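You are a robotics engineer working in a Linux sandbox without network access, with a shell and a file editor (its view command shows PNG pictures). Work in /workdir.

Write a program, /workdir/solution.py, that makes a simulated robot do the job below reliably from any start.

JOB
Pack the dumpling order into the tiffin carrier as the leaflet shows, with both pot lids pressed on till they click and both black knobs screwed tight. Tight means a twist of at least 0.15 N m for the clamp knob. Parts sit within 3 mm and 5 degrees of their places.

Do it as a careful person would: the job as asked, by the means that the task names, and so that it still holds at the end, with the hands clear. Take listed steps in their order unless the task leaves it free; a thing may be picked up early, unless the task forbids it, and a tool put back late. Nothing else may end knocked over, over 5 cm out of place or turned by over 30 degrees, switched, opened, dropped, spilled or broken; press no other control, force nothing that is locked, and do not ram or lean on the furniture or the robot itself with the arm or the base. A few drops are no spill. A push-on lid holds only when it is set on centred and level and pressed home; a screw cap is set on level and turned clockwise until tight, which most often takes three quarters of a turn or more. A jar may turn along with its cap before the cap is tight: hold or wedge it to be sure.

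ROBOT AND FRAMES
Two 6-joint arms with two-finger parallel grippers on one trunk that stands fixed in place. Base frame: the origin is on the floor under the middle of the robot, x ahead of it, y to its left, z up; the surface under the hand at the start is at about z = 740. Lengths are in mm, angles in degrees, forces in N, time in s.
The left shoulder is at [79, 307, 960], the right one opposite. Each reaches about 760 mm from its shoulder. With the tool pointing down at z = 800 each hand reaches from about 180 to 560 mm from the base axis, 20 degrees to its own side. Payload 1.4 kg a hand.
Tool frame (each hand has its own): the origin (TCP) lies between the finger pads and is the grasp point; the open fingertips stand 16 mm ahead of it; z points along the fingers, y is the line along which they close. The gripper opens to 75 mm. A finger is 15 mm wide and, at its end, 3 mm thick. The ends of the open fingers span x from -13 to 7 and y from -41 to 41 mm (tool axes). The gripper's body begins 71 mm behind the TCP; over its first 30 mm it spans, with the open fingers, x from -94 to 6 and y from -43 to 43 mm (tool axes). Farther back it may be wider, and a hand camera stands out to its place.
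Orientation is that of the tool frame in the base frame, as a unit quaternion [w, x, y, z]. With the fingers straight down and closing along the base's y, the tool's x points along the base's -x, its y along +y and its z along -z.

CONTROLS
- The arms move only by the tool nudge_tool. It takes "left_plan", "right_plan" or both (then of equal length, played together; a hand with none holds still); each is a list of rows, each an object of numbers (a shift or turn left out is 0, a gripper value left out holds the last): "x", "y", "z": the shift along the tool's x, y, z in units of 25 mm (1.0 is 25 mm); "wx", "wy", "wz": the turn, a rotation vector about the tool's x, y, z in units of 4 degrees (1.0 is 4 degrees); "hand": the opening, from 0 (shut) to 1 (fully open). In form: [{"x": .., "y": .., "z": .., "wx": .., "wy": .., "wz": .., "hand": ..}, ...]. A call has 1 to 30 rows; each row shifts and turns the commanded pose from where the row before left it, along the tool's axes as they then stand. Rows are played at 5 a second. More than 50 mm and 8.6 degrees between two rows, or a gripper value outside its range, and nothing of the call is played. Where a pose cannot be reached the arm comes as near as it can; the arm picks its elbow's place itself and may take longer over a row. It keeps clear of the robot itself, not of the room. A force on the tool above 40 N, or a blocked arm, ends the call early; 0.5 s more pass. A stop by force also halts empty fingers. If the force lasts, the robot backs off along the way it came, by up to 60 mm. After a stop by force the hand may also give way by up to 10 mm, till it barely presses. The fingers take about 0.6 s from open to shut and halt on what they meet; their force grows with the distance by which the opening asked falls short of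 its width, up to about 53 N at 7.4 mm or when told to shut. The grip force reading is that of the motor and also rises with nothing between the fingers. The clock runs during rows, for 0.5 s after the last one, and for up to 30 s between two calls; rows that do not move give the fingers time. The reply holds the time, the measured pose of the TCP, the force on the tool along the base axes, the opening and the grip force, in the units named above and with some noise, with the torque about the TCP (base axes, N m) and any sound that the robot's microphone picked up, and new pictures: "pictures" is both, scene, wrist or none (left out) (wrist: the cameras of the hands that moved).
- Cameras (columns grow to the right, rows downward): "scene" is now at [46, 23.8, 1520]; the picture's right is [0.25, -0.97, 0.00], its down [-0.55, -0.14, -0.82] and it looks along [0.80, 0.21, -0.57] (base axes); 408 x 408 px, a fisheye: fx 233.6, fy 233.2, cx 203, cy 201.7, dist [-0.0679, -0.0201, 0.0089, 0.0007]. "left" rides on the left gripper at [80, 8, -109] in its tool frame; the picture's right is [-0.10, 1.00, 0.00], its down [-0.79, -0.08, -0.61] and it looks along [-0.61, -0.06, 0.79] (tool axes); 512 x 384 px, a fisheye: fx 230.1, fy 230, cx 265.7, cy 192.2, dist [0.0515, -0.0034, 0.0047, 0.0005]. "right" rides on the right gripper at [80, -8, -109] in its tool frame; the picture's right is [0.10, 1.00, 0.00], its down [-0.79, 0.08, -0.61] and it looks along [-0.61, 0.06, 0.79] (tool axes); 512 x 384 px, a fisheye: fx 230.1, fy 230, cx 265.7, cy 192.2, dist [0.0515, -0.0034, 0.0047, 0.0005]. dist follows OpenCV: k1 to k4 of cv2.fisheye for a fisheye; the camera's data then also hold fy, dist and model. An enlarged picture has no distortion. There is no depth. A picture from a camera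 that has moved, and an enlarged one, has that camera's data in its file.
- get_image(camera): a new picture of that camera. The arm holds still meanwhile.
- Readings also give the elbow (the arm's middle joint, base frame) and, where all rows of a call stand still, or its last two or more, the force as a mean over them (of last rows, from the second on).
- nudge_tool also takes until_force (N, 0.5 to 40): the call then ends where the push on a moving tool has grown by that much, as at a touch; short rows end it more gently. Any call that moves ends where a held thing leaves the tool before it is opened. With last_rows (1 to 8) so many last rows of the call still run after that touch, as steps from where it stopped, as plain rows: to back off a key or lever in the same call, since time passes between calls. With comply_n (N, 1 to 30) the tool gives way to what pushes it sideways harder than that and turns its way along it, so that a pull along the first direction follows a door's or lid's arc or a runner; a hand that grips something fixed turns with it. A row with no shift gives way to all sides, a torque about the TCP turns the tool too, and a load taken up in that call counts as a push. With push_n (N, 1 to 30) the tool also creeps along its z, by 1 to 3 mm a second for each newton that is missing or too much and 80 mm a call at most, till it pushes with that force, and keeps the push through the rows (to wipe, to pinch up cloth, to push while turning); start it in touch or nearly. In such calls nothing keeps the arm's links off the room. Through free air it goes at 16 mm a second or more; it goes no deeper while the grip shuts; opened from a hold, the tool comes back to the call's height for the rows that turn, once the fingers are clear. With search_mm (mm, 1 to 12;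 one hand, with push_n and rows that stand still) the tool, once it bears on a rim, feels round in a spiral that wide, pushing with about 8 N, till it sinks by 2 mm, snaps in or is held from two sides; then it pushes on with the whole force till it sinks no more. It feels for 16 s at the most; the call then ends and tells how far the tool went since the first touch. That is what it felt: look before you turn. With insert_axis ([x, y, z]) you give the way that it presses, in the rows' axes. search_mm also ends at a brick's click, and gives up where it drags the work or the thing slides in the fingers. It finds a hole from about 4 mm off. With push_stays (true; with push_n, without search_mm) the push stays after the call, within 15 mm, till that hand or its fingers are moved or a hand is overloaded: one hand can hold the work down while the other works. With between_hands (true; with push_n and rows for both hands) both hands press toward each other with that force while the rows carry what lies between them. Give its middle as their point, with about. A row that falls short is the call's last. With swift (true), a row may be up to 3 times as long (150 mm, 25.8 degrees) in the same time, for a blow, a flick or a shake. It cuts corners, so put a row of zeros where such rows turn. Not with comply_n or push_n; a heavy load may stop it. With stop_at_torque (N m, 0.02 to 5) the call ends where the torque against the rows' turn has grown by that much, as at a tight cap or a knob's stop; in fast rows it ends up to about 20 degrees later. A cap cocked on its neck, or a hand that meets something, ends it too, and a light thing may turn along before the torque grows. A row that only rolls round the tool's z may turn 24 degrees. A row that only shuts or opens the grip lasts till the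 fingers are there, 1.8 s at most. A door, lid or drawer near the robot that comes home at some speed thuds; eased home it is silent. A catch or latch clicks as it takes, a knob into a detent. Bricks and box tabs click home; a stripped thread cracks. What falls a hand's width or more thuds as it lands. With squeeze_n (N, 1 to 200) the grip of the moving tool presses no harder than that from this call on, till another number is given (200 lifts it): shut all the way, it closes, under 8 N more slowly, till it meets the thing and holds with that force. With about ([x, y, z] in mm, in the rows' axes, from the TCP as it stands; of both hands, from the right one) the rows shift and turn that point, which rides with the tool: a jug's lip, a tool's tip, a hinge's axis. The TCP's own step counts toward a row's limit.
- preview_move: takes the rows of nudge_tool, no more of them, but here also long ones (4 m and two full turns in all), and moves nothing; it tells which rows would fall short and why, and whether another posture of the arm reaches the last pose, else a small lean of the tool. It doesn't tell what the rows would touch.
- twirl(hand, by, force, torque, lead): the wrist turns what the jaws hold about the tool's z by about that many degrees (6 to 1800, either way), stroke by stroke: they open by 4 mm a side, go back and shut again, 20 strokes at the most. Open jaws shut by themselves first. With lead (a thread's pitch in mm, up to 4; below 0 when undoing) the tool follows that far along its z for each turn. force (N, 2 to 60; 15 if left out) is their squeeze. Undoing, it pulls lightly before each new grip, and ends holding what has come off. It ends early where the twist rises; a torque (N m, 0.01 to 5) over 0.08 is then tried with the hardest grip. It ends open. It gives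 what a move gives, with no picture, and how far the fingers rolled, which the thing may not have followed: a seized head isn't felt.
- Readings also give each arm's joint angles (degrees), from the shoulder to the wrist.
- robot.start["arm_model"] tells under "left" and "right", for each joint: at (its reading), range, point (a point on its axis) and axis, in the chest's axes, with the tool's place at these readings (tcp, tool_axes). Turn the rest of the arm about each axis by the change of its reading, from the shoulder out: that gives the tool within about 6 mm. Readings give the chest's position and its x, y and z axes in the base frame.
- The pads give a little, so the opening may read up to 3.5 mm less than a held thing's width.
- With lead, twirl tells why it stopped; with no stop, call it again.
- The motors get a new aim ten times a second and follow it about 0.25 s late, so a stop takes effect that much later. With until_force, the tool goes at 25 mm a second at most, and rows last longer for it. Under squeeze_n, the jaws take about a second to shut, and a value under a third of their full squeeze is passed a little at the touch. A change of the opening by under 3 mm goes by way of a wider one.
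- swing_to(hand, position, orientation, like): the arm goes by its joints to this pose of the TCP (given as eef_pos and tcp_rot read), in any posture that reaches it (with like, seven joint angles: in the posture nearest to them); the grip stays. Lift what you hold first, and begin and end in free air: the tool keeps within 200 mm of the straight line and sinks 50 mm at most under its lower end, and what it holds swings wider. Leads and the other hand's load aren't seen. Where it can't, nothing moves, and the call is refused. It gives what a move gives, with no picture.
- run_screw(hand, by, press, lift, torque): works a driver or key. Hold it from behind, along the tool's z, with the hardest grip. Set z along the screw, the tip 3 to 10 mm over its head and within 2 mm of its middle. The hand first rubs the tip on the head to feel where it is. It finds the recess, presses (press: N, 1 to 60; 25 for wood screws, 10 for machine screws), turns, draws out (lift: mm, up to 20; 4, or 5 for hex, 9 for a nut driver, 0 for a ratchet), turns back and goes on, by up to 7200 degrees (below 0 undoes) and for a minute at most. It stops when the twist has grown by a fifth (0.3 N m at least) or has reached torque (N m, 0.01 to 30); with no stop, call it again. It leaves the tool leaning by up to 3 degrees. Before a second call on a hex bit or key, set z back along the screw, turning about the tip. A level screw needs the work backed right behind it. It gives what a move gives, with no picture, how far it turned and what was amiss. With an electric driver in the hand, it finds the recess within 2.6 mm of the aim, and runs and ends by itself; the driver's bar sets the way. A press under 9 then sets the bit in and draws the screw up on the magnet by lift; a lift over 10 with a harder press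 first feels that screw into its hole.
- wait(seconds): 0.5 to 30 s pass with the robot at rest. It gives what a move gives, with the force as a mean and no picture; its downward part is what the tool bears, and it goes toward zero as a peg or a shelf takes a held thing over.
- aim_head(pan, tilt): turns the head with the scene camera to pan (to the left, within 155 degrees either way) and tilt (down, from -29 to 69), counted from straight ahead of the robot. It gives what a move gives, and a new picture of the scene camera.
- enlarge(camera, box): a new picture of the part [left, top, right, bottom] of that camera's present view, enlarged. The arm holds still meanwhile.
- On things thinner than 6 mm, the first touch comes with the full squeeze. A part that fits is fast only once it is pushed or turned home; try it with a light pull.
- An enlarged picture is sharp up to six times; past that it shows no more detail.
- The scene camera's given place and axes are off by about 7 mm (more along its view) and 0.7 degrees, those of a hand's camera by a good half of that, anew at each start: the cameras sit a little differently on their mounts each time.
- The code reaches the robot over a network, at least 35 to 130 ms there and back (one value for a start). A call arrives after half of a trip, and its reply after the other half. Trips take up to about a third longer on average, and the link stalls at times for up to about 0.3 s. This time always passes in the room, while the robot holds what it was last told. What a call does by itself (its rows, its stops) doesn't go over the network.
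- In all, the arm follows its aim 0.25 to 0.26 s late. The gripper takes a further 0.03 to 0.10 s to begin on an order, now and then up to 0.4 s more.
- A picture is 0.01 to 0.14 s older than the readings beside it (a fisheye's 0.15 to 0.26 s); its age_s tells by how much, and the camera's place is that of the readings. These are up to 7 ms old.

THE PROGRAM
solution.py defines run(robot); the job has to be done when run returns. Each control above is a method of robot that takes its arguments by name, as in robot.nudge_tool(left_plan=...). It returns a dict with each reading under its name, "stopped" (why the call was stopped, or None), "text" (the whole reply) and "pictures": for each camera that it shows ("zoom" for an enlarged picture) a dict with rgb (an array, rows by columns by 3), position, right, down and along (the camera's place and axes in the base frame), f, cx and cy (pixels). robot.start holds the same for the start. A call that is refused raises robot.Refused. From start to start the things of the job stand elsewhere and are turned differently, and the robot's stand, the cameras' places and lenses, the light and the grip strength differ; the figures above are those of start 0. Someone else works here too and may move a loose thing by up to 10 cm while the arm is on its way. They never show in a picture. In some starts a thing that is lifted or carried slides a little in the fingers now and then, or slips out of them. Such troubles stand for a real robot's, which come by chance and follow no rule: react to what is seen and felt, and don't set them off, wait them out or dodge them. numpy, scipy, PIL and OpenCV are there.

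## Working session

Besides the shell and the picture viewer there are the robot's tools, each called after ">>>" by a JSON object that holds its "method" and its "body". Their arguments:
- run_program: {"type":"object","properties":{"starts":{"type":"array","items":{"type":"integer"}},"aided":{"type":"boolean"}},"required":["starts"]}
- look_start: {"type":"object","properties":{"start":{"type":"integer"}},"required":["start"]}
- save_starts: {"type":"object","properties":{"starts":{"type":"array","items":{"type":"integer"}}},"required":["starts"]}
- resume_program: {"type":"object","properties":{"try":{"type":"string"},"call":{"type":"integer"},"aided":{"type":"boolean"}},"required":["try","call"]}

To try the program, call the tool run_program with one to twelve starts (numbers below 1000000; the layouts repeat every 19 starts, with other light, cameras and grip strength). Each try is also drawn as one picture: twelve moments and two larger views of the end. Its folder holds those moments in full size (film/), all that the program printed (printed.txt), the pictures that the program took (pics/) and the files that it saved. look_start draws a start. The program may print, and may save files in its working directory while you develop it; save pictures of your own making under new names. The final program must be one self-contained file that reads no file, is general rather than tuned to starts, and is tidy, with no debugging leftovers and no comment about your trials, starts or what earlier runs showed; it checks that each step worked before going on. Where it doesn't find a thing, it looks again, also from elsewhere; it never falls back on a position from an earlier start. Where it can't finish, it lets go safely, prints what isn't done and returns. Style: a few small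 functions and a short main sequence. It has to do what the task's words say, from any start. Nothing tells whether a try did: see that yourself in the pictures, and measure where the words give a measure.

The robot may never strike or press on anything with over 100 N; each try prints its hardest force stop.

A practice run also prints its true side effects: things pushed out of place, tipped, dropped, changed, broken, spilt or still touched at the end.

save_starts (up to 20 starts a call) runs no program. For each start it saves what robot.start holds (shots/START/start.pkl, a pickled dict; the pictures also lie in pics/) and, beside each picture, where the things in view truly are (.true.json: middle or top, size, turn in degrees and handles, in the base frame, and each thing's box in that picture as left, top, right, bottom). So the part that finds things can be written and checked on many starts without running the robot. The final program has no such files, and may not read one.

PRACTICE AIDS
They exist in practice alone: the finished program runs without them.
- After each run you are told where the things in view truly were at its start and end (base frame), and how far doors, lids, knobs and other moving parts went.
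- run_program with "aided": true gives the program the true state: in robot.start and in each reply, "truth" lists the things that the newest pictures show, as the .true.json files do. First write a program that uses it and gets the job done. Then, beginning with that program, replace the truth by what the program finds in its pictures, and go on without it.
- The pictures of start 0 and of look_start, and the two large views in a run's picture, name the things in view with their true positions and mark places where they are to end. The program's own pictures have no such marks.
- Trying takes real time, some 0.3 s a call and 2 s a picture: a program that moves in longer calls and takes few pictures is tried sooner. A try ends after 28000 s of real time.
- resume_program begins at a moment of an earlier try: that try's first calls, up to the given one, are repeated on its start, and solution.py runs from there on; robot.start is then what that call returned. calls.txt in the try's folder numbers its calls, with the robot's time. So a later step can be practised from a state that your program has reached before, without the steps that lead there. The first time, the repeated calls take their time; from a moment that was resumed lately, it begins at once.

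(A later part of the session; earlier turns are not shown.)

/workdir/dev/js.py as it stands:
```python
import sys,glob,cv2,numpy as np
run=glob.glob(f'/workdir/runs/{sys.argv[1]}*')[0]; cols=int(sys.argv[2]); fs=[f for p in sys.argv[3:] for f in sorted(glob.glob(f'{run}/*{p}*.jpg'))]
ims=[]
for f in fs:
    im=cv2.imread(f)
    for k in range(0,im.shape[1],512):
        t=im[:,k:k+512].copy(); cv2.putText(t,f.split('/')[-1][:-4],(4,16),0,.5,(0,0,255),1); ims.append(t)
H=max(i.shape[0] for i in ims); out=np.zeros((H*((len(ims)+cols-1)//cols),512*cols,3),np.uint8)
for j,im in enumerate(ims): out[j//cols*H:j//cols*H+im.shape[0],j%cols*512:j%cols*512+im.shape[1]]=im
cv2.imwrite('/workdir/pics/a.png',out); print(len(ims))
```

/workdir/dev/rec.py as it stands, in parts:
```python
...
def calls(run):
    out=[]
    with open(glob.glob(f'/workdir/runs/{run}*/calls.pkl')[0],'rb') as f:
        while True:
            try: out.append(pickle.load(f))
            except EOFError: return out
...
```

>>> {"method": "run_program", "body": {"starts": [13,16,6,18]}}

```text
start 13: the program ran to its end; ended at 151 s after 70 calls; force stops 0; side effects: none; picture: runs/024_start13/film.png
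truly, at the start (base frame, mm): carrier frame middle [652.0, 37.0, 815.0], turned -102.0 degrees; parcel tin middle [733.0, 283.0, 758.0], turned -78.0 degrees; steamed leaf parcel middle [503.0, 373.0, 748.0], turned 10.0 degrees; steamed leaf parcel middle [510.0, 315.0, 748.0], turned 4.0 degrees; steamed leaf parcel middle [511.0, 265.0, 748.0], turned 2.0 degrees; parcel tin middle [629.0, -242.0, 758.0], turned -88.0 degrees; steamed leaf parcel middle [544.0, 473.0, 748.0], turned -142.0 degrees; steamed leaf parcel middle [508.0, 191.0, 748.0], turned 19.0 degrees; steamed leaf parcel middle [513.0, 86.0, 748.0], turned 10.0 degrees; sauce tin middle [609.0, 298.0, 758.0], turned 89.0 degrees; sauce pot middle [516.0, 4.0, 751.0], turned 76.0 degrees; sauce pot middle [480.0, -232.0, 751.0], turned 57.0 degrees; chilli dish middle [580.0, -397.0, 750.0], turned -74.0 degrees; tin cover middle [746.0, -252.0, 747.0], turned -90.0 degrees; carrying handle middle [739.0, 51.0, 762.0], turned -90.0 degrees; sauce pot lid middle [511.0, -127.0, 745.0], turned 102.0 degrees
truly, at the end (base frame, mm): carrier frame middle [652.0, 37.0, 815.0], turned -102.0 degrees; parcel tin middle [733.0, 283.0, 758.0], turned -78.0 degrees; steamed leaf parcel middle [503.0, 373.0, 748.0], turned 10.0 degrees; steamed leaf parcel middle [510.0, 315.0, 748.0], turned 4.0 degrees; steamed leaf parcel middle [511.0, 265.0, 748.0], turned 2.0 degrees; parcel tin middle [712.0, 458.0, 758.0], turned -15.0 degrees; steamed leaf parcel middle [544.0, 473.0, 748.0], turned -142.0 degrees; steamed leaf parcel middle [508.0, 191.0, 748.0], turned 19.0 degrees; steamed leaf parcel middle [513.0, 86.0, 748.0], turned 10.0 degrees; sauce tin middle [609.0, 298.0, 758.0], turned 89.0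 degrees; sauce pot middle [516.0, 4.0, 751.0], turned 76.0 degrees; sauce pot middle [480.0, -232.0, 751.0], turned 57.0 degrees; chilli dish middle [580.0, -397.0, 750.0], turned -74.0 degrees; tin cover middle [643.0, -252.0, 747.0], turned -89.0 degrees; carrying handle middle [739.0, 51.0, 762.0], turned -90.0 degrees; sauce pot lid middle [511.0, -127.0, 745.0], turned 102.0 degrees
t=150 calls 70

start 16: the program ran to its end; ended at 367 s after 204 calls; force stops 1, the hardest at 40 N; side effects: none; picture: runs/024_start16/film.png
truly, at the start (base frame, mm): carrier frame middle [603.0, -20.0, 815.0], turned -90.0 degrees; parcel tin middle [751.0, 279.0, 758.0], turned -94.0 degrees; steamed leaf parcel middle [588.0, 393.0, 748.0], turned -33.0 degrees; steamed leaf parcel middle [448.0, 311.0, 748.0], turned 118.0 degrees; steamed leaf parcel middle [673.0, 30.0, 748.0], turned -89.0 degrees; parcel tin middle [570.0, -300.0, 758.0], turned -90.0 degrees; steamed leaf parcel middle [398.0, -4.0, 748.0], turned 89.0 degrees; steamed leaf parcel middle [436.0, 108.0, 748.0], turned -53.0 degrees; steamed leaf parcel middle [484.0, 30.0, 748.0], turned -7.0 degrees; sauce tin middle [555.0, 222.0, 758.0], turned -87.0 degrees; sauce pot middle [511.0, -134.0, 751.0], turned 130.0 degrees; sauce pot middle [434.0, -79.0, 751.0], turned 17.0 degrees; chilli dish middle [408.0, -394.0, 750.0], turned 68.0 degrees; tin cover middle [711.0, -295.0, 747.0], turned -90.0 degrees; carrying handle middle [733.0, 29.0, 762.0], turned -95.0 degrees; sauce pot lid middle [477.0, -217.0, 745.0], turned -21.0 degrees
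truly, at the end (base frame, mm): carrier frame middle [618.0, -15.0, 815.0], turned -101.0 degrees; parcel tin middle [751.0, 279.0, 758.0], turned -94.0 degrees; steamed leaf parcel middle [588.0, 393.0, 748.0], turned -33.0 degrees; steamed leaf parcel middle [448.0, 311.0, 748.0], turned 118.0 degrees; steamed leaf parcel middle [685.0, 27.0, 748.0], turned -101.0 degrees; parcel tin middle [500.0, -482.0, 758.0], turned -164.0 degrees; steamed leaf parcel middle [398.0, -4.0, 748.0], turned 89.0 degrees; steamed leaf parcel middle [436.0, 108.0, 748.0], turned -53.0 degrees; steamed leaf parcel middle [431.0, -161.0, 748.0], turned 45.0 degrees; sauce tin middle [555.0, 222.0, 758.0], turned -87.0 degrees; sauce pot middle [511.0, -134.0, 751.0], turned 130.0 degrees; sauce pot middle [434.0, -79.0, 751.0], turned 17.0 degrees; chilli dish middle [408.0, -394.0, 750.0], turned 68.0 degrees; tin cover middle [708.0, -295.0, 747.0], turned -92.0 degrees; carrying handle middle [524.0, -230.0, 749.0], turned -119.0 degrees; sauce pot lid middle [477.0, -217.0, 745.0], turned -21.0 degrees
Setback [39] stopped in row 5 (right hand): the force on the tool passed its limit at 40 N (the readings are from after the stop); the commanded pose is now the measured one ['bring_near', 'rake', 'go', 'expect']
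Setback [136] the handle is not where it was ['put_aside', 'set_down', 'see', 'expect']
Setback [169] not found: handle ['attempt', 'take_stock', 'find_missing', 'expect']
Setback [169] the parcel is out of reach ['attempt', 'bring_near', 'expect']
Setback [201] not found: handle ['attempt', 'take_stock', 'find_missing', 'expect']
t=367 calls 204

start 6: the program ran to its end; ended at 65 s after 60 calls; force stops 0; side effects: none; picture: runs/024_start6/film.png
truly, at the start (base frame, mm): carrier frame middle [662.0, 18.0, 815.0], turned -70.0 degrees; parcel tin middle [736.0, 303.0, 758.0], turned -93.0 degrees; steamed leaf parcel middle [489.0, 446.0, 748.0], turned 115.0 degrees; steamed leaf parcel middle [516.0, 342.0, 748.0], turned 3.0 degrees; steamed leaf parcel middle [490.0, 265.0, 748.0], turned -11.0 degrees; parcel tin middle [618.0, -220.0, 758.0], turned -91.0 degrees; steamed leaf parcel middle [596.0, 426.0, 748.0], turned -158.0 degrees; steamed leaf parcel middle [487.0, 173.0, 748.0], turned 102.0 degrees; steamed leaf parcel middle [523.0, 78.0, 748.0], turned 10.0 degrees; sauce tin middle [619.0, 273.0, 758.0], turned -89.0 degrees; sauce pot middle [443.0, 7.0, 751.0], turned -138.0 degrees; sauce pot middle [525.0, -125.0, 751.0], turned 9.0 degrees; chilli dish middle [482.0, -266.0, 750.0], turned -5.0 degrees; tin cover middle [725.0, -236.0, 747.0], turned -90.0 degrees; carrying handle middle [763.0, 35.0, 762.0], turned -89.0 degrees; sauce pot lid middle [515.0, -420.0, 745.0], turned -92.0 degrees
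truly, at the end (base frame, mm): carrier frame middle [662.0, 18.0, 815.0], turned -70.0 degrees; parcel tin middle [736.0, 303.0, 758.0], turned -93.0 degrees; steamed leaf parcel middle [489.0, 446.0, 748.0], turned 115.0 degrees; steamed leaf parcel middle [516.0, 342.0, 748.0], turned 3.0 degrees; steamed leaf parcel middle [490.0, 265.0, 748.0], turned -11.0 degrees; parcel tin middle [618.0, -220.0, 758.0], turned -91.0 degrees; steamed leaf parcel middle [596.0, 426.0, 748.0], turned -158.0 degrees; steamed leaf parcel middle [487.0, 173.0, 748.0], turned 102.0 degrees; steamed leaf parcel middle [523.0, 78.0, 748.0], turned 10.0 degrees; sauce tin middle [619.0, 273.0, 758.0], turned -89.0 degrees; sauce pot middle [443.0, 7.0, 751.0], turned -138.0 degrees; sauce pot middle [525.0, -125.0, 751.0], turned 9.0 degrees; chilli dish middle [482.0, -266.0, 750.0], turned -5.0 degrees; tin cover middle [725.0, -236.0, 747.0], turned -90.0 degrees; carrying handle middle [763.0, 35.0, 762.0], turned -89.0 degrees; sauce pot lid middle [515.0, -420.0, 745.0], turned -92.0 degrees
Setback [30] the cover is out of reach ['attempt', 'bring_near', 'expect']
Setback [40] the cover is out of reach ['attempt', 'bring_near', 'expect']
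Setback [50] the cover is out of reach ['attempt', 'bring_near', 'expect']
t=55 calls 60

start 18: the program ran to its end; ended at 62 s after 60 calls; force stops 0; side effects: none; picture: runs/024_start18/film.png
truly, at the start (base frame, mm): carrier frame middle [651.0, 129.0, 815.0], turned -93.0 degrees; parcel tin middle [742.0, 380.0, 758.0], turned -88.0 degrees; steamed leaf parcel middle [494.0, 505.0, 748.0], turned 93.0 degrees; steamed leaf parcel middle [491.0, 440.0, 748.0], turned 0.0 degrees; steamed leaf parcel middle [486.0, 387.0, 748.0], turned -172.0 degrees; parcel tin middle [634.0, -121.0, 758.0], turned -90.0 degrees; steamed leaf parcel middle [560.0, 575.0, 748.0], turned 70.0 degrees; steamed leaf parcel middle [501.0, 292.0, 748.0], turned 1.0 degrees; steamed leaf parcel middle [557.0, 201.0, 748.0], turned -102.0 degrees; sauce tin middle [617.0, 362.0, 758.0], turned -82.0 degrees; sauce pot middle [561.0, 90.0, 751.0], turned -22.0 degrees; sauce pot middle [498.0, -21.0, 751.0], turned 117.0 degrees; chilli dish middle [562.0, -294.0, 750.0], turned -58.0 degrees; tin cover middle [763.0, -151.0, 747.0], turned -87.0 degrees; carrying handle middle [747.0, 144.0, 762.0], turned -75.0 degrees; sauce pot lid middle [524.0, -126.0, 745.0], turned 87.0 degrees
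truly, at the end (base frame, mm): carrier frame middle [651.0, 129.0, 815.0], turned -93.0 degrees; parcel tin middle [742.0, 380.0, 758.0], turned -88.0 degrees; steamed leaf parcel middle [494.0, 505.0, 748.0], turned 93.0 degrees; steamed leaf parcel middle [491.0, 440.0, 748.0], turned 0.0 degrees; steamed leaf parcel middle [486.0, 387.0, 748.0], turned -172.0 degrees; parcel tin middle [634.0, -121.0, 758.0], turned -90.0 degrees; steamed leaf parcel middle [560.0, 575.0, 748.0], turned 70.0 degrees; steamed leaf parcel middle [501.0, 292.0, 748.0], turned 1.0 degrees; steamed leaf parcel middle [557.0, 201.0, 748.0], turned -102.0 degrees; sauce tin middle [617.0, 362.0, 758.0], turned -82.0 degrees; sauce pot middle [561.0, 90.0, 751.0], turned -22.0 degrees; sauce pot middle [498.0, -21.0, 751.0], turned 117.0 degrees; chilli dish middle [562.0, -294.0, 750.0], turned -58.0 degrees; tin cover middle [763.0, -151.0, 747.0], turned -87.0 degrees; carrying handle middle [747.0, 144.0, 762.0], turned -75.0 degrees; sauce pot lid middle [524.0, -126.0, 745.0], turned 87.0 degrees
Setback [30] the cover is out of reach ['attempt', 'bring_near', 'expect']
Setback [40] the cover is out of reach ['attempt', 'bring_near', 'expect']
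Setback [50] the cover is out of reach ['attempt', 'bring_near', 'expect']
t=52 calls 60
```

```bash
cd /workdir; for s in 13 16 6 18; do echo "#### $s"; sed 's/ LOW .*//' runs/024_start$s/log.txt | cut -c1-220 | head -90; done
```

```text
#### 13
[12] survey 19 {}
[18] attempt_get_ready 0.69 l [-3.6 -2.0 -1.4 -0.2 0.3 -0.5]
[20] attempt_get_ready 0.69 l [0.5 1.2 -0.9 -0.3 -0.6 0.3]
[27] attempt_get_ready 0.75 r [-3.4 -0.7 -0.9 -0.1 0.3 0.3]
[29] attempt_get_ready 0.82 r [-1.7 0.0 -0.4 -0.3 -0.4 -0.2]
-- near cover
-- pick yellow tin [616.5 -246.4 740.0 91.5] left cost 5.5 tilt 56 [50.7 41.0 31.7]
[32] reach_for_see 0.58 l [-0.8 1.1 -3.2 1.7 -0.1 0.5] | yellow tin 0.68 [-1.4 1.0 -0.0 -0.0 0.0 -0.9]
    arrive 3 miss 1.2 
[36] reach_for_see 0.67 l [1.9 2.1 1.3 0.1 0.2 -0.1] | yellow tin 0.67 [3.3 -1.2 -0.0 -0.0 0.0 0.7]
[40] pick_up_check_held 0.67 l [-1.4 0.2 -4.0 0.0 0.2 -0.1] | pads 0.74 [-0.4 -0.4 -0.4 -0.1 42.9 0.0]
   width 2.4
[43] set_down_check_held 0.57 l [-0.7 -0.0 -0.8 -0.5 -0.0 0.2] | pads 0.76 [0.2 -0.6 -1.1 0.1 42.9 -0.2]
    arrive 3 miss 1.4 
    let go [47] hand [647.4 429.3 774.3] F [-1.6, -0.8, 0.1] M [-0.06, 0.02, -0.02] w 2.4 [706.1 455.4 743.6] tilt 0.2
[50] set_down_see 0.61 l [0.8 -3.7 0.6 0.0 -0.2 -0.1] | yellow tin 0.79 [2.5 -1.5 0.0 -0.0 -0.0 0.0]
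-- lies yellow tin [707.0 454.5 740.0 165.0] world [707.0 454.5 740.0 165.0]
-- near cover
-- rake cover [733.6 -255.7 740.0 89.2] right tilt 52 [-130.0 -0.0 -0.0]
[53] rake_see 0.90 r [-3.2 0.0 -5.0 -0.2 0.0 -0.3] | cover 0.90 [2.7 -0.1 0.0 0.0 -0.0 0.5]
    arrive 2 miss 0.7 
[56] rake_see 0.90 r [-0.2 -0.3 0.2 -0.2 0.2 -0.1] | cover 0.90 [0.2 0.2 0.0 0.0 -0.0 0.1]
[70] survey 19 {} new cover [630.4 -256.3 740.0 90.9]
t=150 calls 70
   frame [643.4 32.9 740.0 77.8] [643.4 32.9 740.0 77.8]
#### 16
[12] survey 19 {}
[18] attempt_get_ready 0.67 l [-2.1 -1.5 -1.4 0.0 0.3 -0.7]
[20] attempt_get_ready 0.69 l [1.8 0.2 1.4 -0.3 0.3 0.4]
[27] attempt_get_ready 0.78 r [-3.0 -0.7 0.2 -0.6 0.7 0.2]
[29] attempt_get_ready 0.80 r [-0.2 -0.5 1.0 -0.2 -0.7 -0.2]
-- near cover
-- rake cover [703.2 -297.8 740.0 88.6] right tilt 46 [-34.6 20.0 0.0]
[33] rake_see 0.98 r [-7.5 -5.5 -0.3 -0.3 1.3 -0.2] | cover 0.99 [-0.9 -0.4 0.0 0.0 -0.0 0.0]
    arrive 4 miss 3.0 [-0.7 1.8 -4.3 0.1 0.2 0.1]
[38] rake_see 0.96 r [-4.4 0.1 -0.1 -0.1 0.1 0.2] | cover 0.96 [3.4 -0.3 -0.0 0.0 0.0 -0.1]
   [39] stopped: stopped in row 5 (right hand): the force on the tool passed its limit at 40 N (the readings are from after the
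Setback [39] stopped in row 5 (right hand): the force on the tool passed its limit at 40 N (the readings are from after the stop); the commanded pose is now the measured one ['bring_near', 'rake', 'go', 'expect']
[53] survey 19 {}
-- near cover
-- rake cover [702.4 -297.7 740.0 88.4] right tilt 46 [-34.6 20.0 0.0]
[56] rake_see 0.98 r [4.0 0.8 0.1 -0.0 -0.1 -0.0] | cover 0.98 [-0.2 -4.0 -0.0 0.0 -0.0 -0.0]
    arrive 3 miss 1.1 
[60] rake_see 0.93 r [1.7 -0.2 -0.0 0.1 -0.0 0.0] | cover 0.94 [0.1 0.1 -0.0 -0.0 -0.0 -0.0]
[74] survey 19 {} new cover [699.8 -296.8 740.0 87.1]
-- near cover
-- pick yellow tin [561.9 -299.7 740.0 89.2] right cost 0.0 tilt 0 [0.0 41.0 27.0]
[76] reach_for_see 0.79 r [3.8 0.7 0.2 -0.0 -0.6 -0.1] | yellow tin 0.94 [0.6 -0.3 -0.0 0.0 0.0 0.0]
    arrive 3 miss 0.7 
[80] reach_for_see 0.81 r [0.5 0.4 0.4 -0.0 -0.0 0.0] | yellow tin 0.89 [0.1 0.2 -0.0 -0.0 0.0 -0.0]
    arrive 1 miss 0.8 
[85] pick_up_check_held 0.89 r [-0.0 0.6 -1.1 -0.1 0.0 0.1] | pads 0.93 [0.5 0.8 -0.5 0.0 0.2 -0.0]
   width 2.6
[87] set_down_check_held 0.74 r [3.3 4.2 -0.4 0.3 0.1 0.0] | pads 0.84 [0.6 0.9 -0.9 0.1 0.5 0.1]
    arrive 1 miss 1.0 
    let go [89] hand [477.8 -442.5 767.4] F [0.6, 0.2, 0.2] M [0.01, 0.1, 0.04] w 2.6 [487.6 -481.5 741.5] tilt 0.5
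[92] set_down_see 0.73 r [0.5 0.4 -0.5 0.1 -0.1 0.0] | yellow tin 0.90 [2.4 -0.9 0.0 -0.0 0.0 -0.3]
-- lies yellow tin [489.4 -480.9 740.0 14.7] world [489.4 -480.9 740.0 14.7]
-- near parcel
-- pick parcel [481.3 32.9 740.0 171.8] right cost 0.6 tilt 20 [3.8 -0.0 24.9]
[94] reach_for_see 0.68 r [1.2 -5.5 -1.2 -0.7 0.2 -0.2] | parcel 0.77 [-0.3 -0.7 -0.0 0.0 0.0 0.6]
    arrive 1 miss 0.9 
[96] reach_for_see 0.71 r [-0.2 -0.2 0.2 0.1 0.0 -0.0] | parcel 0.79 [0.1 0.1 -0.0 0.0 0.0 0.7]
    arrive 1 miss 0.7 
[101] pick_up_check_held 0.70 r [-1.6 1.8 -0.6 -0.1 0.1 0.2] | pads 0.68 [-6.4 0.4 2.4 -0.0 25.5 0.2]
   width 22.7
[103] set_down_check_held 0.64 r [1.6 0.9 -1.4 -0.2 -0.0 0.1] | pads 0.74 [-6.4 0.4 2.5 -0.0 26.3 0.3]
    arrive 2 miss 0.7 
    let go [106] hand [419.4 -164.1 764.1] F [-0.2, -0.5, -0.1] M [0.0, 0.02, -0.03] w 22.7 [426.6 -156.3 739.8] tilt 0.1
[109] set_down_see 0.66 r [0.3 -0.3 -0.9 -0.0 -0.2 0.1] | parcel 0.76 [-1.7 -2.7 -0.0 -0.0 0.0 -0.3]
-- lies parcel [425.3 -158.7 740.0 -135.3] world [425.3 -158.7 740.0 -135.3]
-- near parcel
-- pick handle [733.5 28.5 740.0 84.3] left cost 2.9 tilt 57 [16.0 3.2 36.9]
[113] reach_for_see 0.77 l [0.6 2.9 -2.2 0.5 0.8 0.2] | handle 0.90 [-1.6 -1.2 0.0 -0.0 -0.0 -0.3]
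    arrive 3 miss 0.5 
   follow_up frame [601.4 -19.9 740.0] -> [606.1 -18.3 740.0]
[118] reach_for_see 0.55 l [-0.7 0.8 -2.3 0.2 0.2 0.2] | handle 0.95 [0.2 0.4 -0.0 -0.0 -0.0 -0.2]
    arrive 2 miss 1.4 [1.0 -0.5 1.5 0.0 -0.5 -0.1]
   follow_up parcel [669.8 28.7 740.0] -> [680.9 25.2 740.0]
   follow_up frame [606.2 -18.1 740.0] -> [615.3 -15.7 740.0]
[126] pick_up_check_held 0.38 l [10.1 -0.1 -0.8 -0.4 0.3 -0.2] | pads 0.88 [1.6 -0.4 -1.9 -0.1 -15.0 0.6]
   width 14.4
[128] set_down_check_held 0.84 l [-7.4 -1.2 -4.8 0.3 0.1 -0.3] | pads 0.92 [1.3 -0.5 -1.6 -0.1 -15.7 0.7]
    arrive 4 miss 5.8 [-2.9 2.2 -8.3 0.6 0.7 -0.1]
    let go [133] hand [552.6 -236.1 776.7] F [-1.6, 2.1, 2.3] M [0.04, -0.04, -0.01] w 14.4 [545.9 -251.8 741.3] tilt 0.3
[136] set_down_see 0.57 l [-0.3 -1.3 0.3 -0.0 -0.0 0.2] | handle 0.23 [0.1 -0.6 0.0 0.0 -0.0 -0.9]
Setback [136] the handle is not where it was ['put_aside', 'set_down', 'see', 'expect']
[150] survey 18 {'handle': 1} gone handle [547.1 -252.6 740.0]
[152] take_stock_find_missing 0.68 l [-2.0 0.9 1.8 -0.2 -0.2 -0.2]
[155] take_stock_find_missing 0.61 l [-2.1 0.0 1.1 -0.1 0.1 -0.2]
[158] take_stock_find_missing 0.64 l [-0.6 0.7 1.1 -0.2 -0.3 -0.1]
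[162] take_stock_find_missing 0.79 r [-0.7 -2.3 0.4 0.0 0.1 -0.2]
[165] take_stock_find_missing 0.74 r [1.2 2.4 -1.9 0.1 0.1 0.1]
[168] take_stock_find_missing 0.76 r [-1.4 -1.8 -1.5 0.1 -0.2 -0.1]
Setback [169] not found: handle ['attempt', 'take_stock', 'find_missing', 'expect']
-- near parcel
Setback [169] the parcel is out of reach ['attempt', 'bring_near', 'expect']
[182] survey 18 {'handle': 1}
[184] take_stock_find_missing 0.69 l [-0.1 0.1 0.7 -0.0 -0.1 -0.1]
[187] take_stock_find_missing 0.61 l [-1.1 -0.3 0.4 -0.0 0.0 -0.2]
[190] take_stock_find_missing 0.64 l [-0.6 0.5 1.1 -0.2 -0.2 -0.0]
[194] take_stock_find_missing 0.80 r [0.2 -1.0 1.2 0.0 0.1 -0.1]
[197] take_stock_find_missing 0.73 r [1.7 2.3 -0.9 -0.0 0.1 -0.0]
[200] take_stock_find_missing 0.74 r [-1.3 -1.4 -1.1 0.1 -0.3 -0.0]
Setback [201] not found: handle ['attempt', 'take_stock', 'find_missing', 'expect']
t=367 calls 204
   frame [616.7 -15.4 740.0 77.9] [616.7 -15.4 740.0 77.9]
#### 6
[12] survey 19 {}
[18] attempt_get_ready 0.71 l [-2.8 -2.8 -1.4 -0.4 0.3 -0.2]
[20] attempt_get_ready 0.71 l [1.8 0.5 0.3 -0.0 0.2 0.1]
[27] attempt_get_ready 0.76 r [-3.8 -2.2 -1.3 -0.7 0.3 0.7]
[29] attempt_get_ready 0.66 r [-0.6 -1.0 -0.8 0.4 -0.1 -0.5]
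-- near cover
Setback [30] the cover is out of reach ['attempt', 'bring_near', 'expect']
[40] survey 19 {}
-- near cover
Setback [40] the cover is out of reach ['attempt', 'bring_near', 'expect']
[50] survey 19 {}
-- near cover
Setback [50] the cover is out of reach ['attempt', 'bring_near', 'expect']
[60] survey 19 {}
t=55 calls 60
   frame [652.6 8.6 740.0 109.2] [652.6 8.6 740.0 109.2]
#### 18
[12] survey 19 {}
[18] attempt_get_ready 0.66 l [-2.8 -1.8 -1.2 -0.1 0.5 -0.4]
[20] attempt_get_ready 0.61 l [1.2 0.3 0.1 -0.5 0.0 0.4]
[27] attempt_get_ready 0.70 r [-2.3 2.1 -1.0 0.1 0.5 0.2]
[29] attempt_get_ready 0.70 r [-0.0 0.2 0.5 -0.5 0.0 -0.3]
-- near cover
Setback [30] the cover is out of reach ['attempt', 'bring_near', 'expect']
[40] survey 19 {}
-- near cover
Setback [40] the cover is out of reach ['attempt', 'bring_near', 'expect']
[50] survey 19 {}
-- near cover
Setback [50] the cover is out of reach ['attempt', 'bring_near', 'expect']
[60] survey 19 {}
t=52 calls 60
   frame [643.1 130.9 740.0 87.5] [643.1 130.9 740.0 87.5]
```

View /workdir/runs/024_start16/film.png

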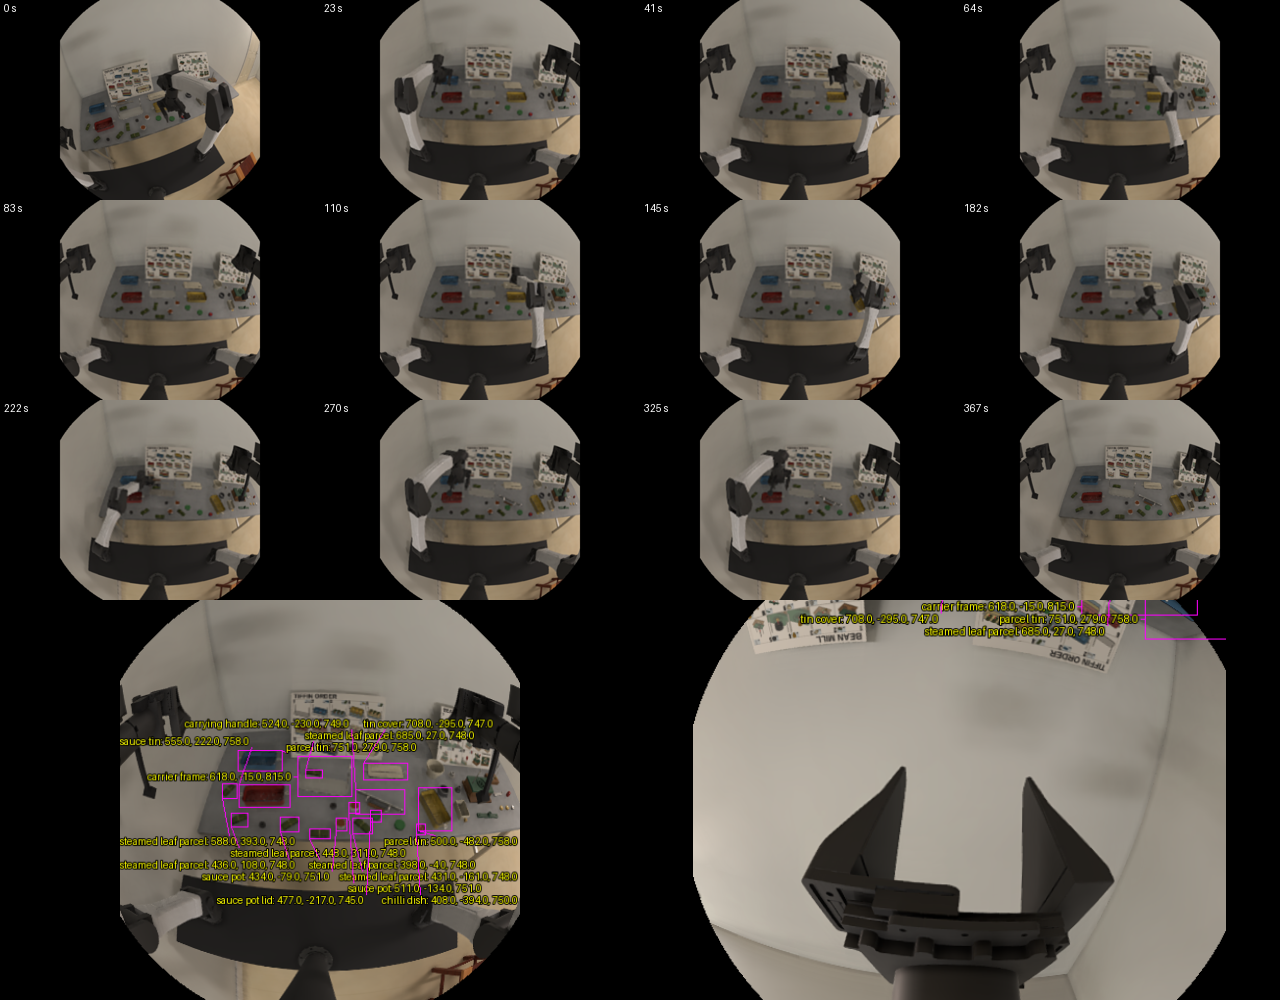

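```bash
cd /workdir/dev; export OMP_NUM_THREADS=1 OPENBLAS_NUM_THREADS=1; python3 - <<'E'
from load import *
for run,rng in (('024_start16',list(range(31,41))+list(range(54,65))+list(range(111,123))+list(range(127,137))),('024_start13',range(52,61))):
  print(run)
  for n,name,k,r,dt in calls(run):
    if n in rng and name in('nudge_tool','swing_to'):
        s='left' if 'left_plan' in k or k.get('hand')=='left' else 'right'
        print(n,name,s,len(k.get(s+'_plan',[])),r[s+'_eef_pos'],'F',r[s+'_wrist_force'],'q',r[s+'_joint angles'],r[s+'_gripper_width'])
E
python3 js.py 024_start16 3 0033 0038 0056 0060 0113 0118 0126 0128 0136
```

```text
024_start16
31 nudge_tool right 30 [727.0, -343.8, 796.3] F [-2.1, 0.1, 0.4] q [5.3, 80.7, 0.0, 32.9, 22.5, 114.5, -64.1] 0.0
32 nudge_tool right 1 [727.1, -343.8, 796.4] F [-0.3, 0.2, -0.5] q [5.3, 80.7, 0.0, 32.9, 22.5, 114.5, -64.1] 0.0
34 nudge_tool right 8 [732.3, -340.6, 781.4] F [-2.7, 0.1, 0.1] q [5.5, 85.5, 0.0, 26.7, 23.2, 114.5, -63.7] 0.0
35 nudge_tool right 6 [736.5, -338.5, 789.1] F [-5.6, -0.6, 0.7] q [5.6, 85.1, 0.0, 26.4, 22.8, 114.4, -63.9] 0.0
36 nudge_tool right 6 [728.6, -338.5, 774.9] F [-14.8, -1.7, 2.6] q [5.9, 85.1, 0.0, 28.7, 22.3, 115.2, -64.0] 0.0
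37 nudge_tool right 6 [734.7, -336.6, 782.1] F [-4.3, -0.8, 0.3] q [5.8, 85.7, 0.0, 26.4, 22.8, 114.3, -63.7] 0.0
39 nudge_tool right 6 [729.3, -338.6, 770.4] F [1.0, 1.0, 0.1] q [6.9, 86.3, 0.0, 30.8, 16.5, 120.2, -66.3] 0.0
40 nudge_tool right 2 [728.7, -337.3, 768.6] F [4.0, 0.2, -0.5] q [6.8, 87.3, 0.0, 28.1, 19.3, 119.4, -65.8] 8.0
54 nudge_tool right 30 [733.8, -372.0, 797.3] F [-3.6, 0.3, 0.3] q [2.4, 81.1, 0.0, 32.6, 20.2, 112.4, -66.1] 0.0
55 nudge_tool right 1 [735.2, -371.9, 800.2] F [-4.2, -1.1, 0.4] q [2.4, 81.1, 0.0, 32.2, 20.1, 112.4, -66.1] 0.0
57 nudge_tool right 8 [733.8, -376.6, 786.4] F [-1.2, -0.5, 0.7] q [2.0, 81.7, 0.0, 34.1, 17.4, 112.2, -66.2] 0.0
58 nudge_tool right 6 [732.9, -375.4, 789.5] F [-2.0, -0.3, 0.3] q [2.1, 80.8, 0.0, 35.3, 17.4, 112.0, -66.4] 0.0
59 nudge_tool right 6 [732.2, -375.5, 788.4] F [0.2, -0.7, 0.8] q [2.0, 80.7, 0.0, 35.5, 17.5, 111.9, -66.5] 0.0
61 nudge_tool right 6 [730.8, -376.9, 768.4] F [0.7, 0.3, 1.4] q [2.0, 83.3, 0.0, 35.0, 15.3, 112.5, -66.5] 0.0
62 nudge_tool right 8 [701.3, -356.8, 778.0] F [3.1, -0.3, 1.0] q [4.2, 70.4, 0.0, 60.3, 1.9, 113.8, -64.7] 0.0
63 nudge_tool right 10 [696.0, -356.9, 813.8] F [0.4, 0.4, -0.3] q [4.2, 65.0, 0.0, 62.1, 6.6, 113.8, -64.9] 0.0
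64 nudge_tool right 28 [367.4, -299.5, 1264.8] F [-0.4, 0.6, 0.6] q [0.1, -25.8, 0.0, 85.9, 45.5, 89.9, -0.2] 0.0
111 nudge_tool left 30 [596.9, 109.3, 868.5] F [-0.7, -0.3, 0.4] q [12.6, 39.0, 0.0, 108.0, -23.0, 80.9, 99.0] 28.2
112 nudge_tool left 2 [596.9, 109.3, 868.6] F [0.1, -1.0, -0.6] q [12.6, 39.0, 0.0, 108.0, -23.0, 80.9, 99.0] 28.2
114 nudge_tool left 25 [711.7, 57.1, 794.7] F [-1.3, 1.1, 0.0] q [15.1, 72.8, 0.0, 60.8, -11.4, 82.4, 100.6] 28.2
115 nudge_tool left 6 [713.5, 55.9, 792.1] F [-1.5, 1.0, 1.3] q [15.3, 73.6, 0.0, 59.2, -10.0, 83.1, 100.4] 28.2
116 nudge_tool left 6 [714.4, 55.4, 794.2] F [-2.2, 1.1, 1.8] q [15.5, 73.4, 0.0, 59.3, -10.2, 83.6, 100.4] 28.2
119 nudge_tool left 6 [735.2, 46.5, 788.8] F [-3.2, 2.5, 1.4] q [15.5, 81.6, 0.0, 44.3, -4.5, 82.8, 100.9] 28.2
120 nudge_tool left 6 [734.9, 46.1, 786.9] F [-3.7, 2.4, 2.2] q [15.5, 81.9, 0.0, 44.0, -4.3, 82.7, 100.7] 28.2
121 nudge_tool left 6 [736.4, 45.8, 784.9] F [-3.3, 2.3, 2.2] q [15.6, 82.8, 0.0, 42.6, -3.7, 82.9, 100.7] 28.2
122 nudge_tool left 2 [736.8, 45.5, 784.1] F [-1.5, 1.6, 1.1] q [15.6, 83.1, 0.0, 42.1, -3.7, 82.8, 100.9] 14.4
127 nudge_tool left 20 [553.1, -238.4, 837.2] F [0.5, 0.1, -0.9] q [43.4, 77.3, 0.0, 40.6, 4.5, 86.8, 103.4] 14.4
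129 nudge_tool left 10 [561.1, -234.8, 788.3] F [0.3, -0.8, -1.2] q [42.5, 85.8, 0.0, 35.4, 0.4, 85.6, 103.6] 14.4
130 nudge_tool left 6 [559.9, -234.2, 787.7] F [-1.4, 1.8, 0.3] q [42.4, 86.0, 0.0, 34.7, 1.6, 84.7, 103.3] 14.4
131 nudge_tool left 6 [560.0, -233.9, 787.5] F [-1.6, 1.1, 0.4] q [42.3, 85.9, 0.0, 34.8, 1.6, 84.7, 103.3] 14.4
132 nudge_tool left 6 [561.5, -234.7, 787.0] F [-1.2, 0.7, 0.6] q [42.3, 86.7, 0.0, 33.5, 1.9, 84.8, 103.3] 14.4
133 nudge_tool left 5 [563.1, -236.5, 786.7] F [-1.6, 2.1, 2.3] q [42.4, 87.8, 0.0, 32.1, 1.1, 85.0, 103.3] 14.4
134 nudge_tool left 2 [562.6, -235.8, 780.4] F [0.3, -0.7, 0.5] q [42.4, 88.8, 0.0, 31.1, 1.5, 85.0, 103.3] 24.3
135 nudge_tool left 7 [533.8, -207.2, 788.5] F [0.4, -0.5, -0.4] q [42.1, 72.9, 0.0, 61.8, -11.9, 84.3, 103.4] 24.3
024_start13
52 nudge_tool right 30 [767.7, -250.4, 779.6] F [-2.5, 0.4, 0.7] q [0.3, 80.5, 0.0, 39.9, 8.8, 89.3, 90.1] 0.0
54 nudge_tool right 9 [774.4, -250.2, 771.5] F [0.4, -1.2, -0.7] q [0.1, 86.2, 0.0, 30.1, 12.8, 88.3, 89.6] 0.0
55 nudge_tool right 6 [774.0, -251.7, 771.9] F [-2.1, 0.2, 1.1] q [0.1, 85.6, 0.0, 31.2, 12.5, 88.8, 89.9] 0.0
57 nudge_tool right 6 [773.8, -250.6, 752.8] F [-1.0, -0.5, 0.4] q [0.0, 89.6, 0.0, 27.2, 12.8, 88.3, 89.9] 0.0
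58 nudge_tool right 21 [648.7, -251.1, 759.7] F [1.1, -0.2, 0.2] q [0.0, 57.4, 0.0, 98.0, -28.1, 88.2, 90.2] 0.0
59 nudge_tool right 9 [646.4, -250.6, 797.7] F [0.9, -0.1, -0.4] q [0.0, 50.8, 0.0, 99.8, -23.0, 88.1, 90.4] 0.0
60 nudge_tool right 24 [369.0, -302.4, 1269.5] F [0.1, 0.2, -0.2] q [-0.6, -25.6, 0.0, 85.4, 44.8, 89.6, -0.1] 0.0
9
```

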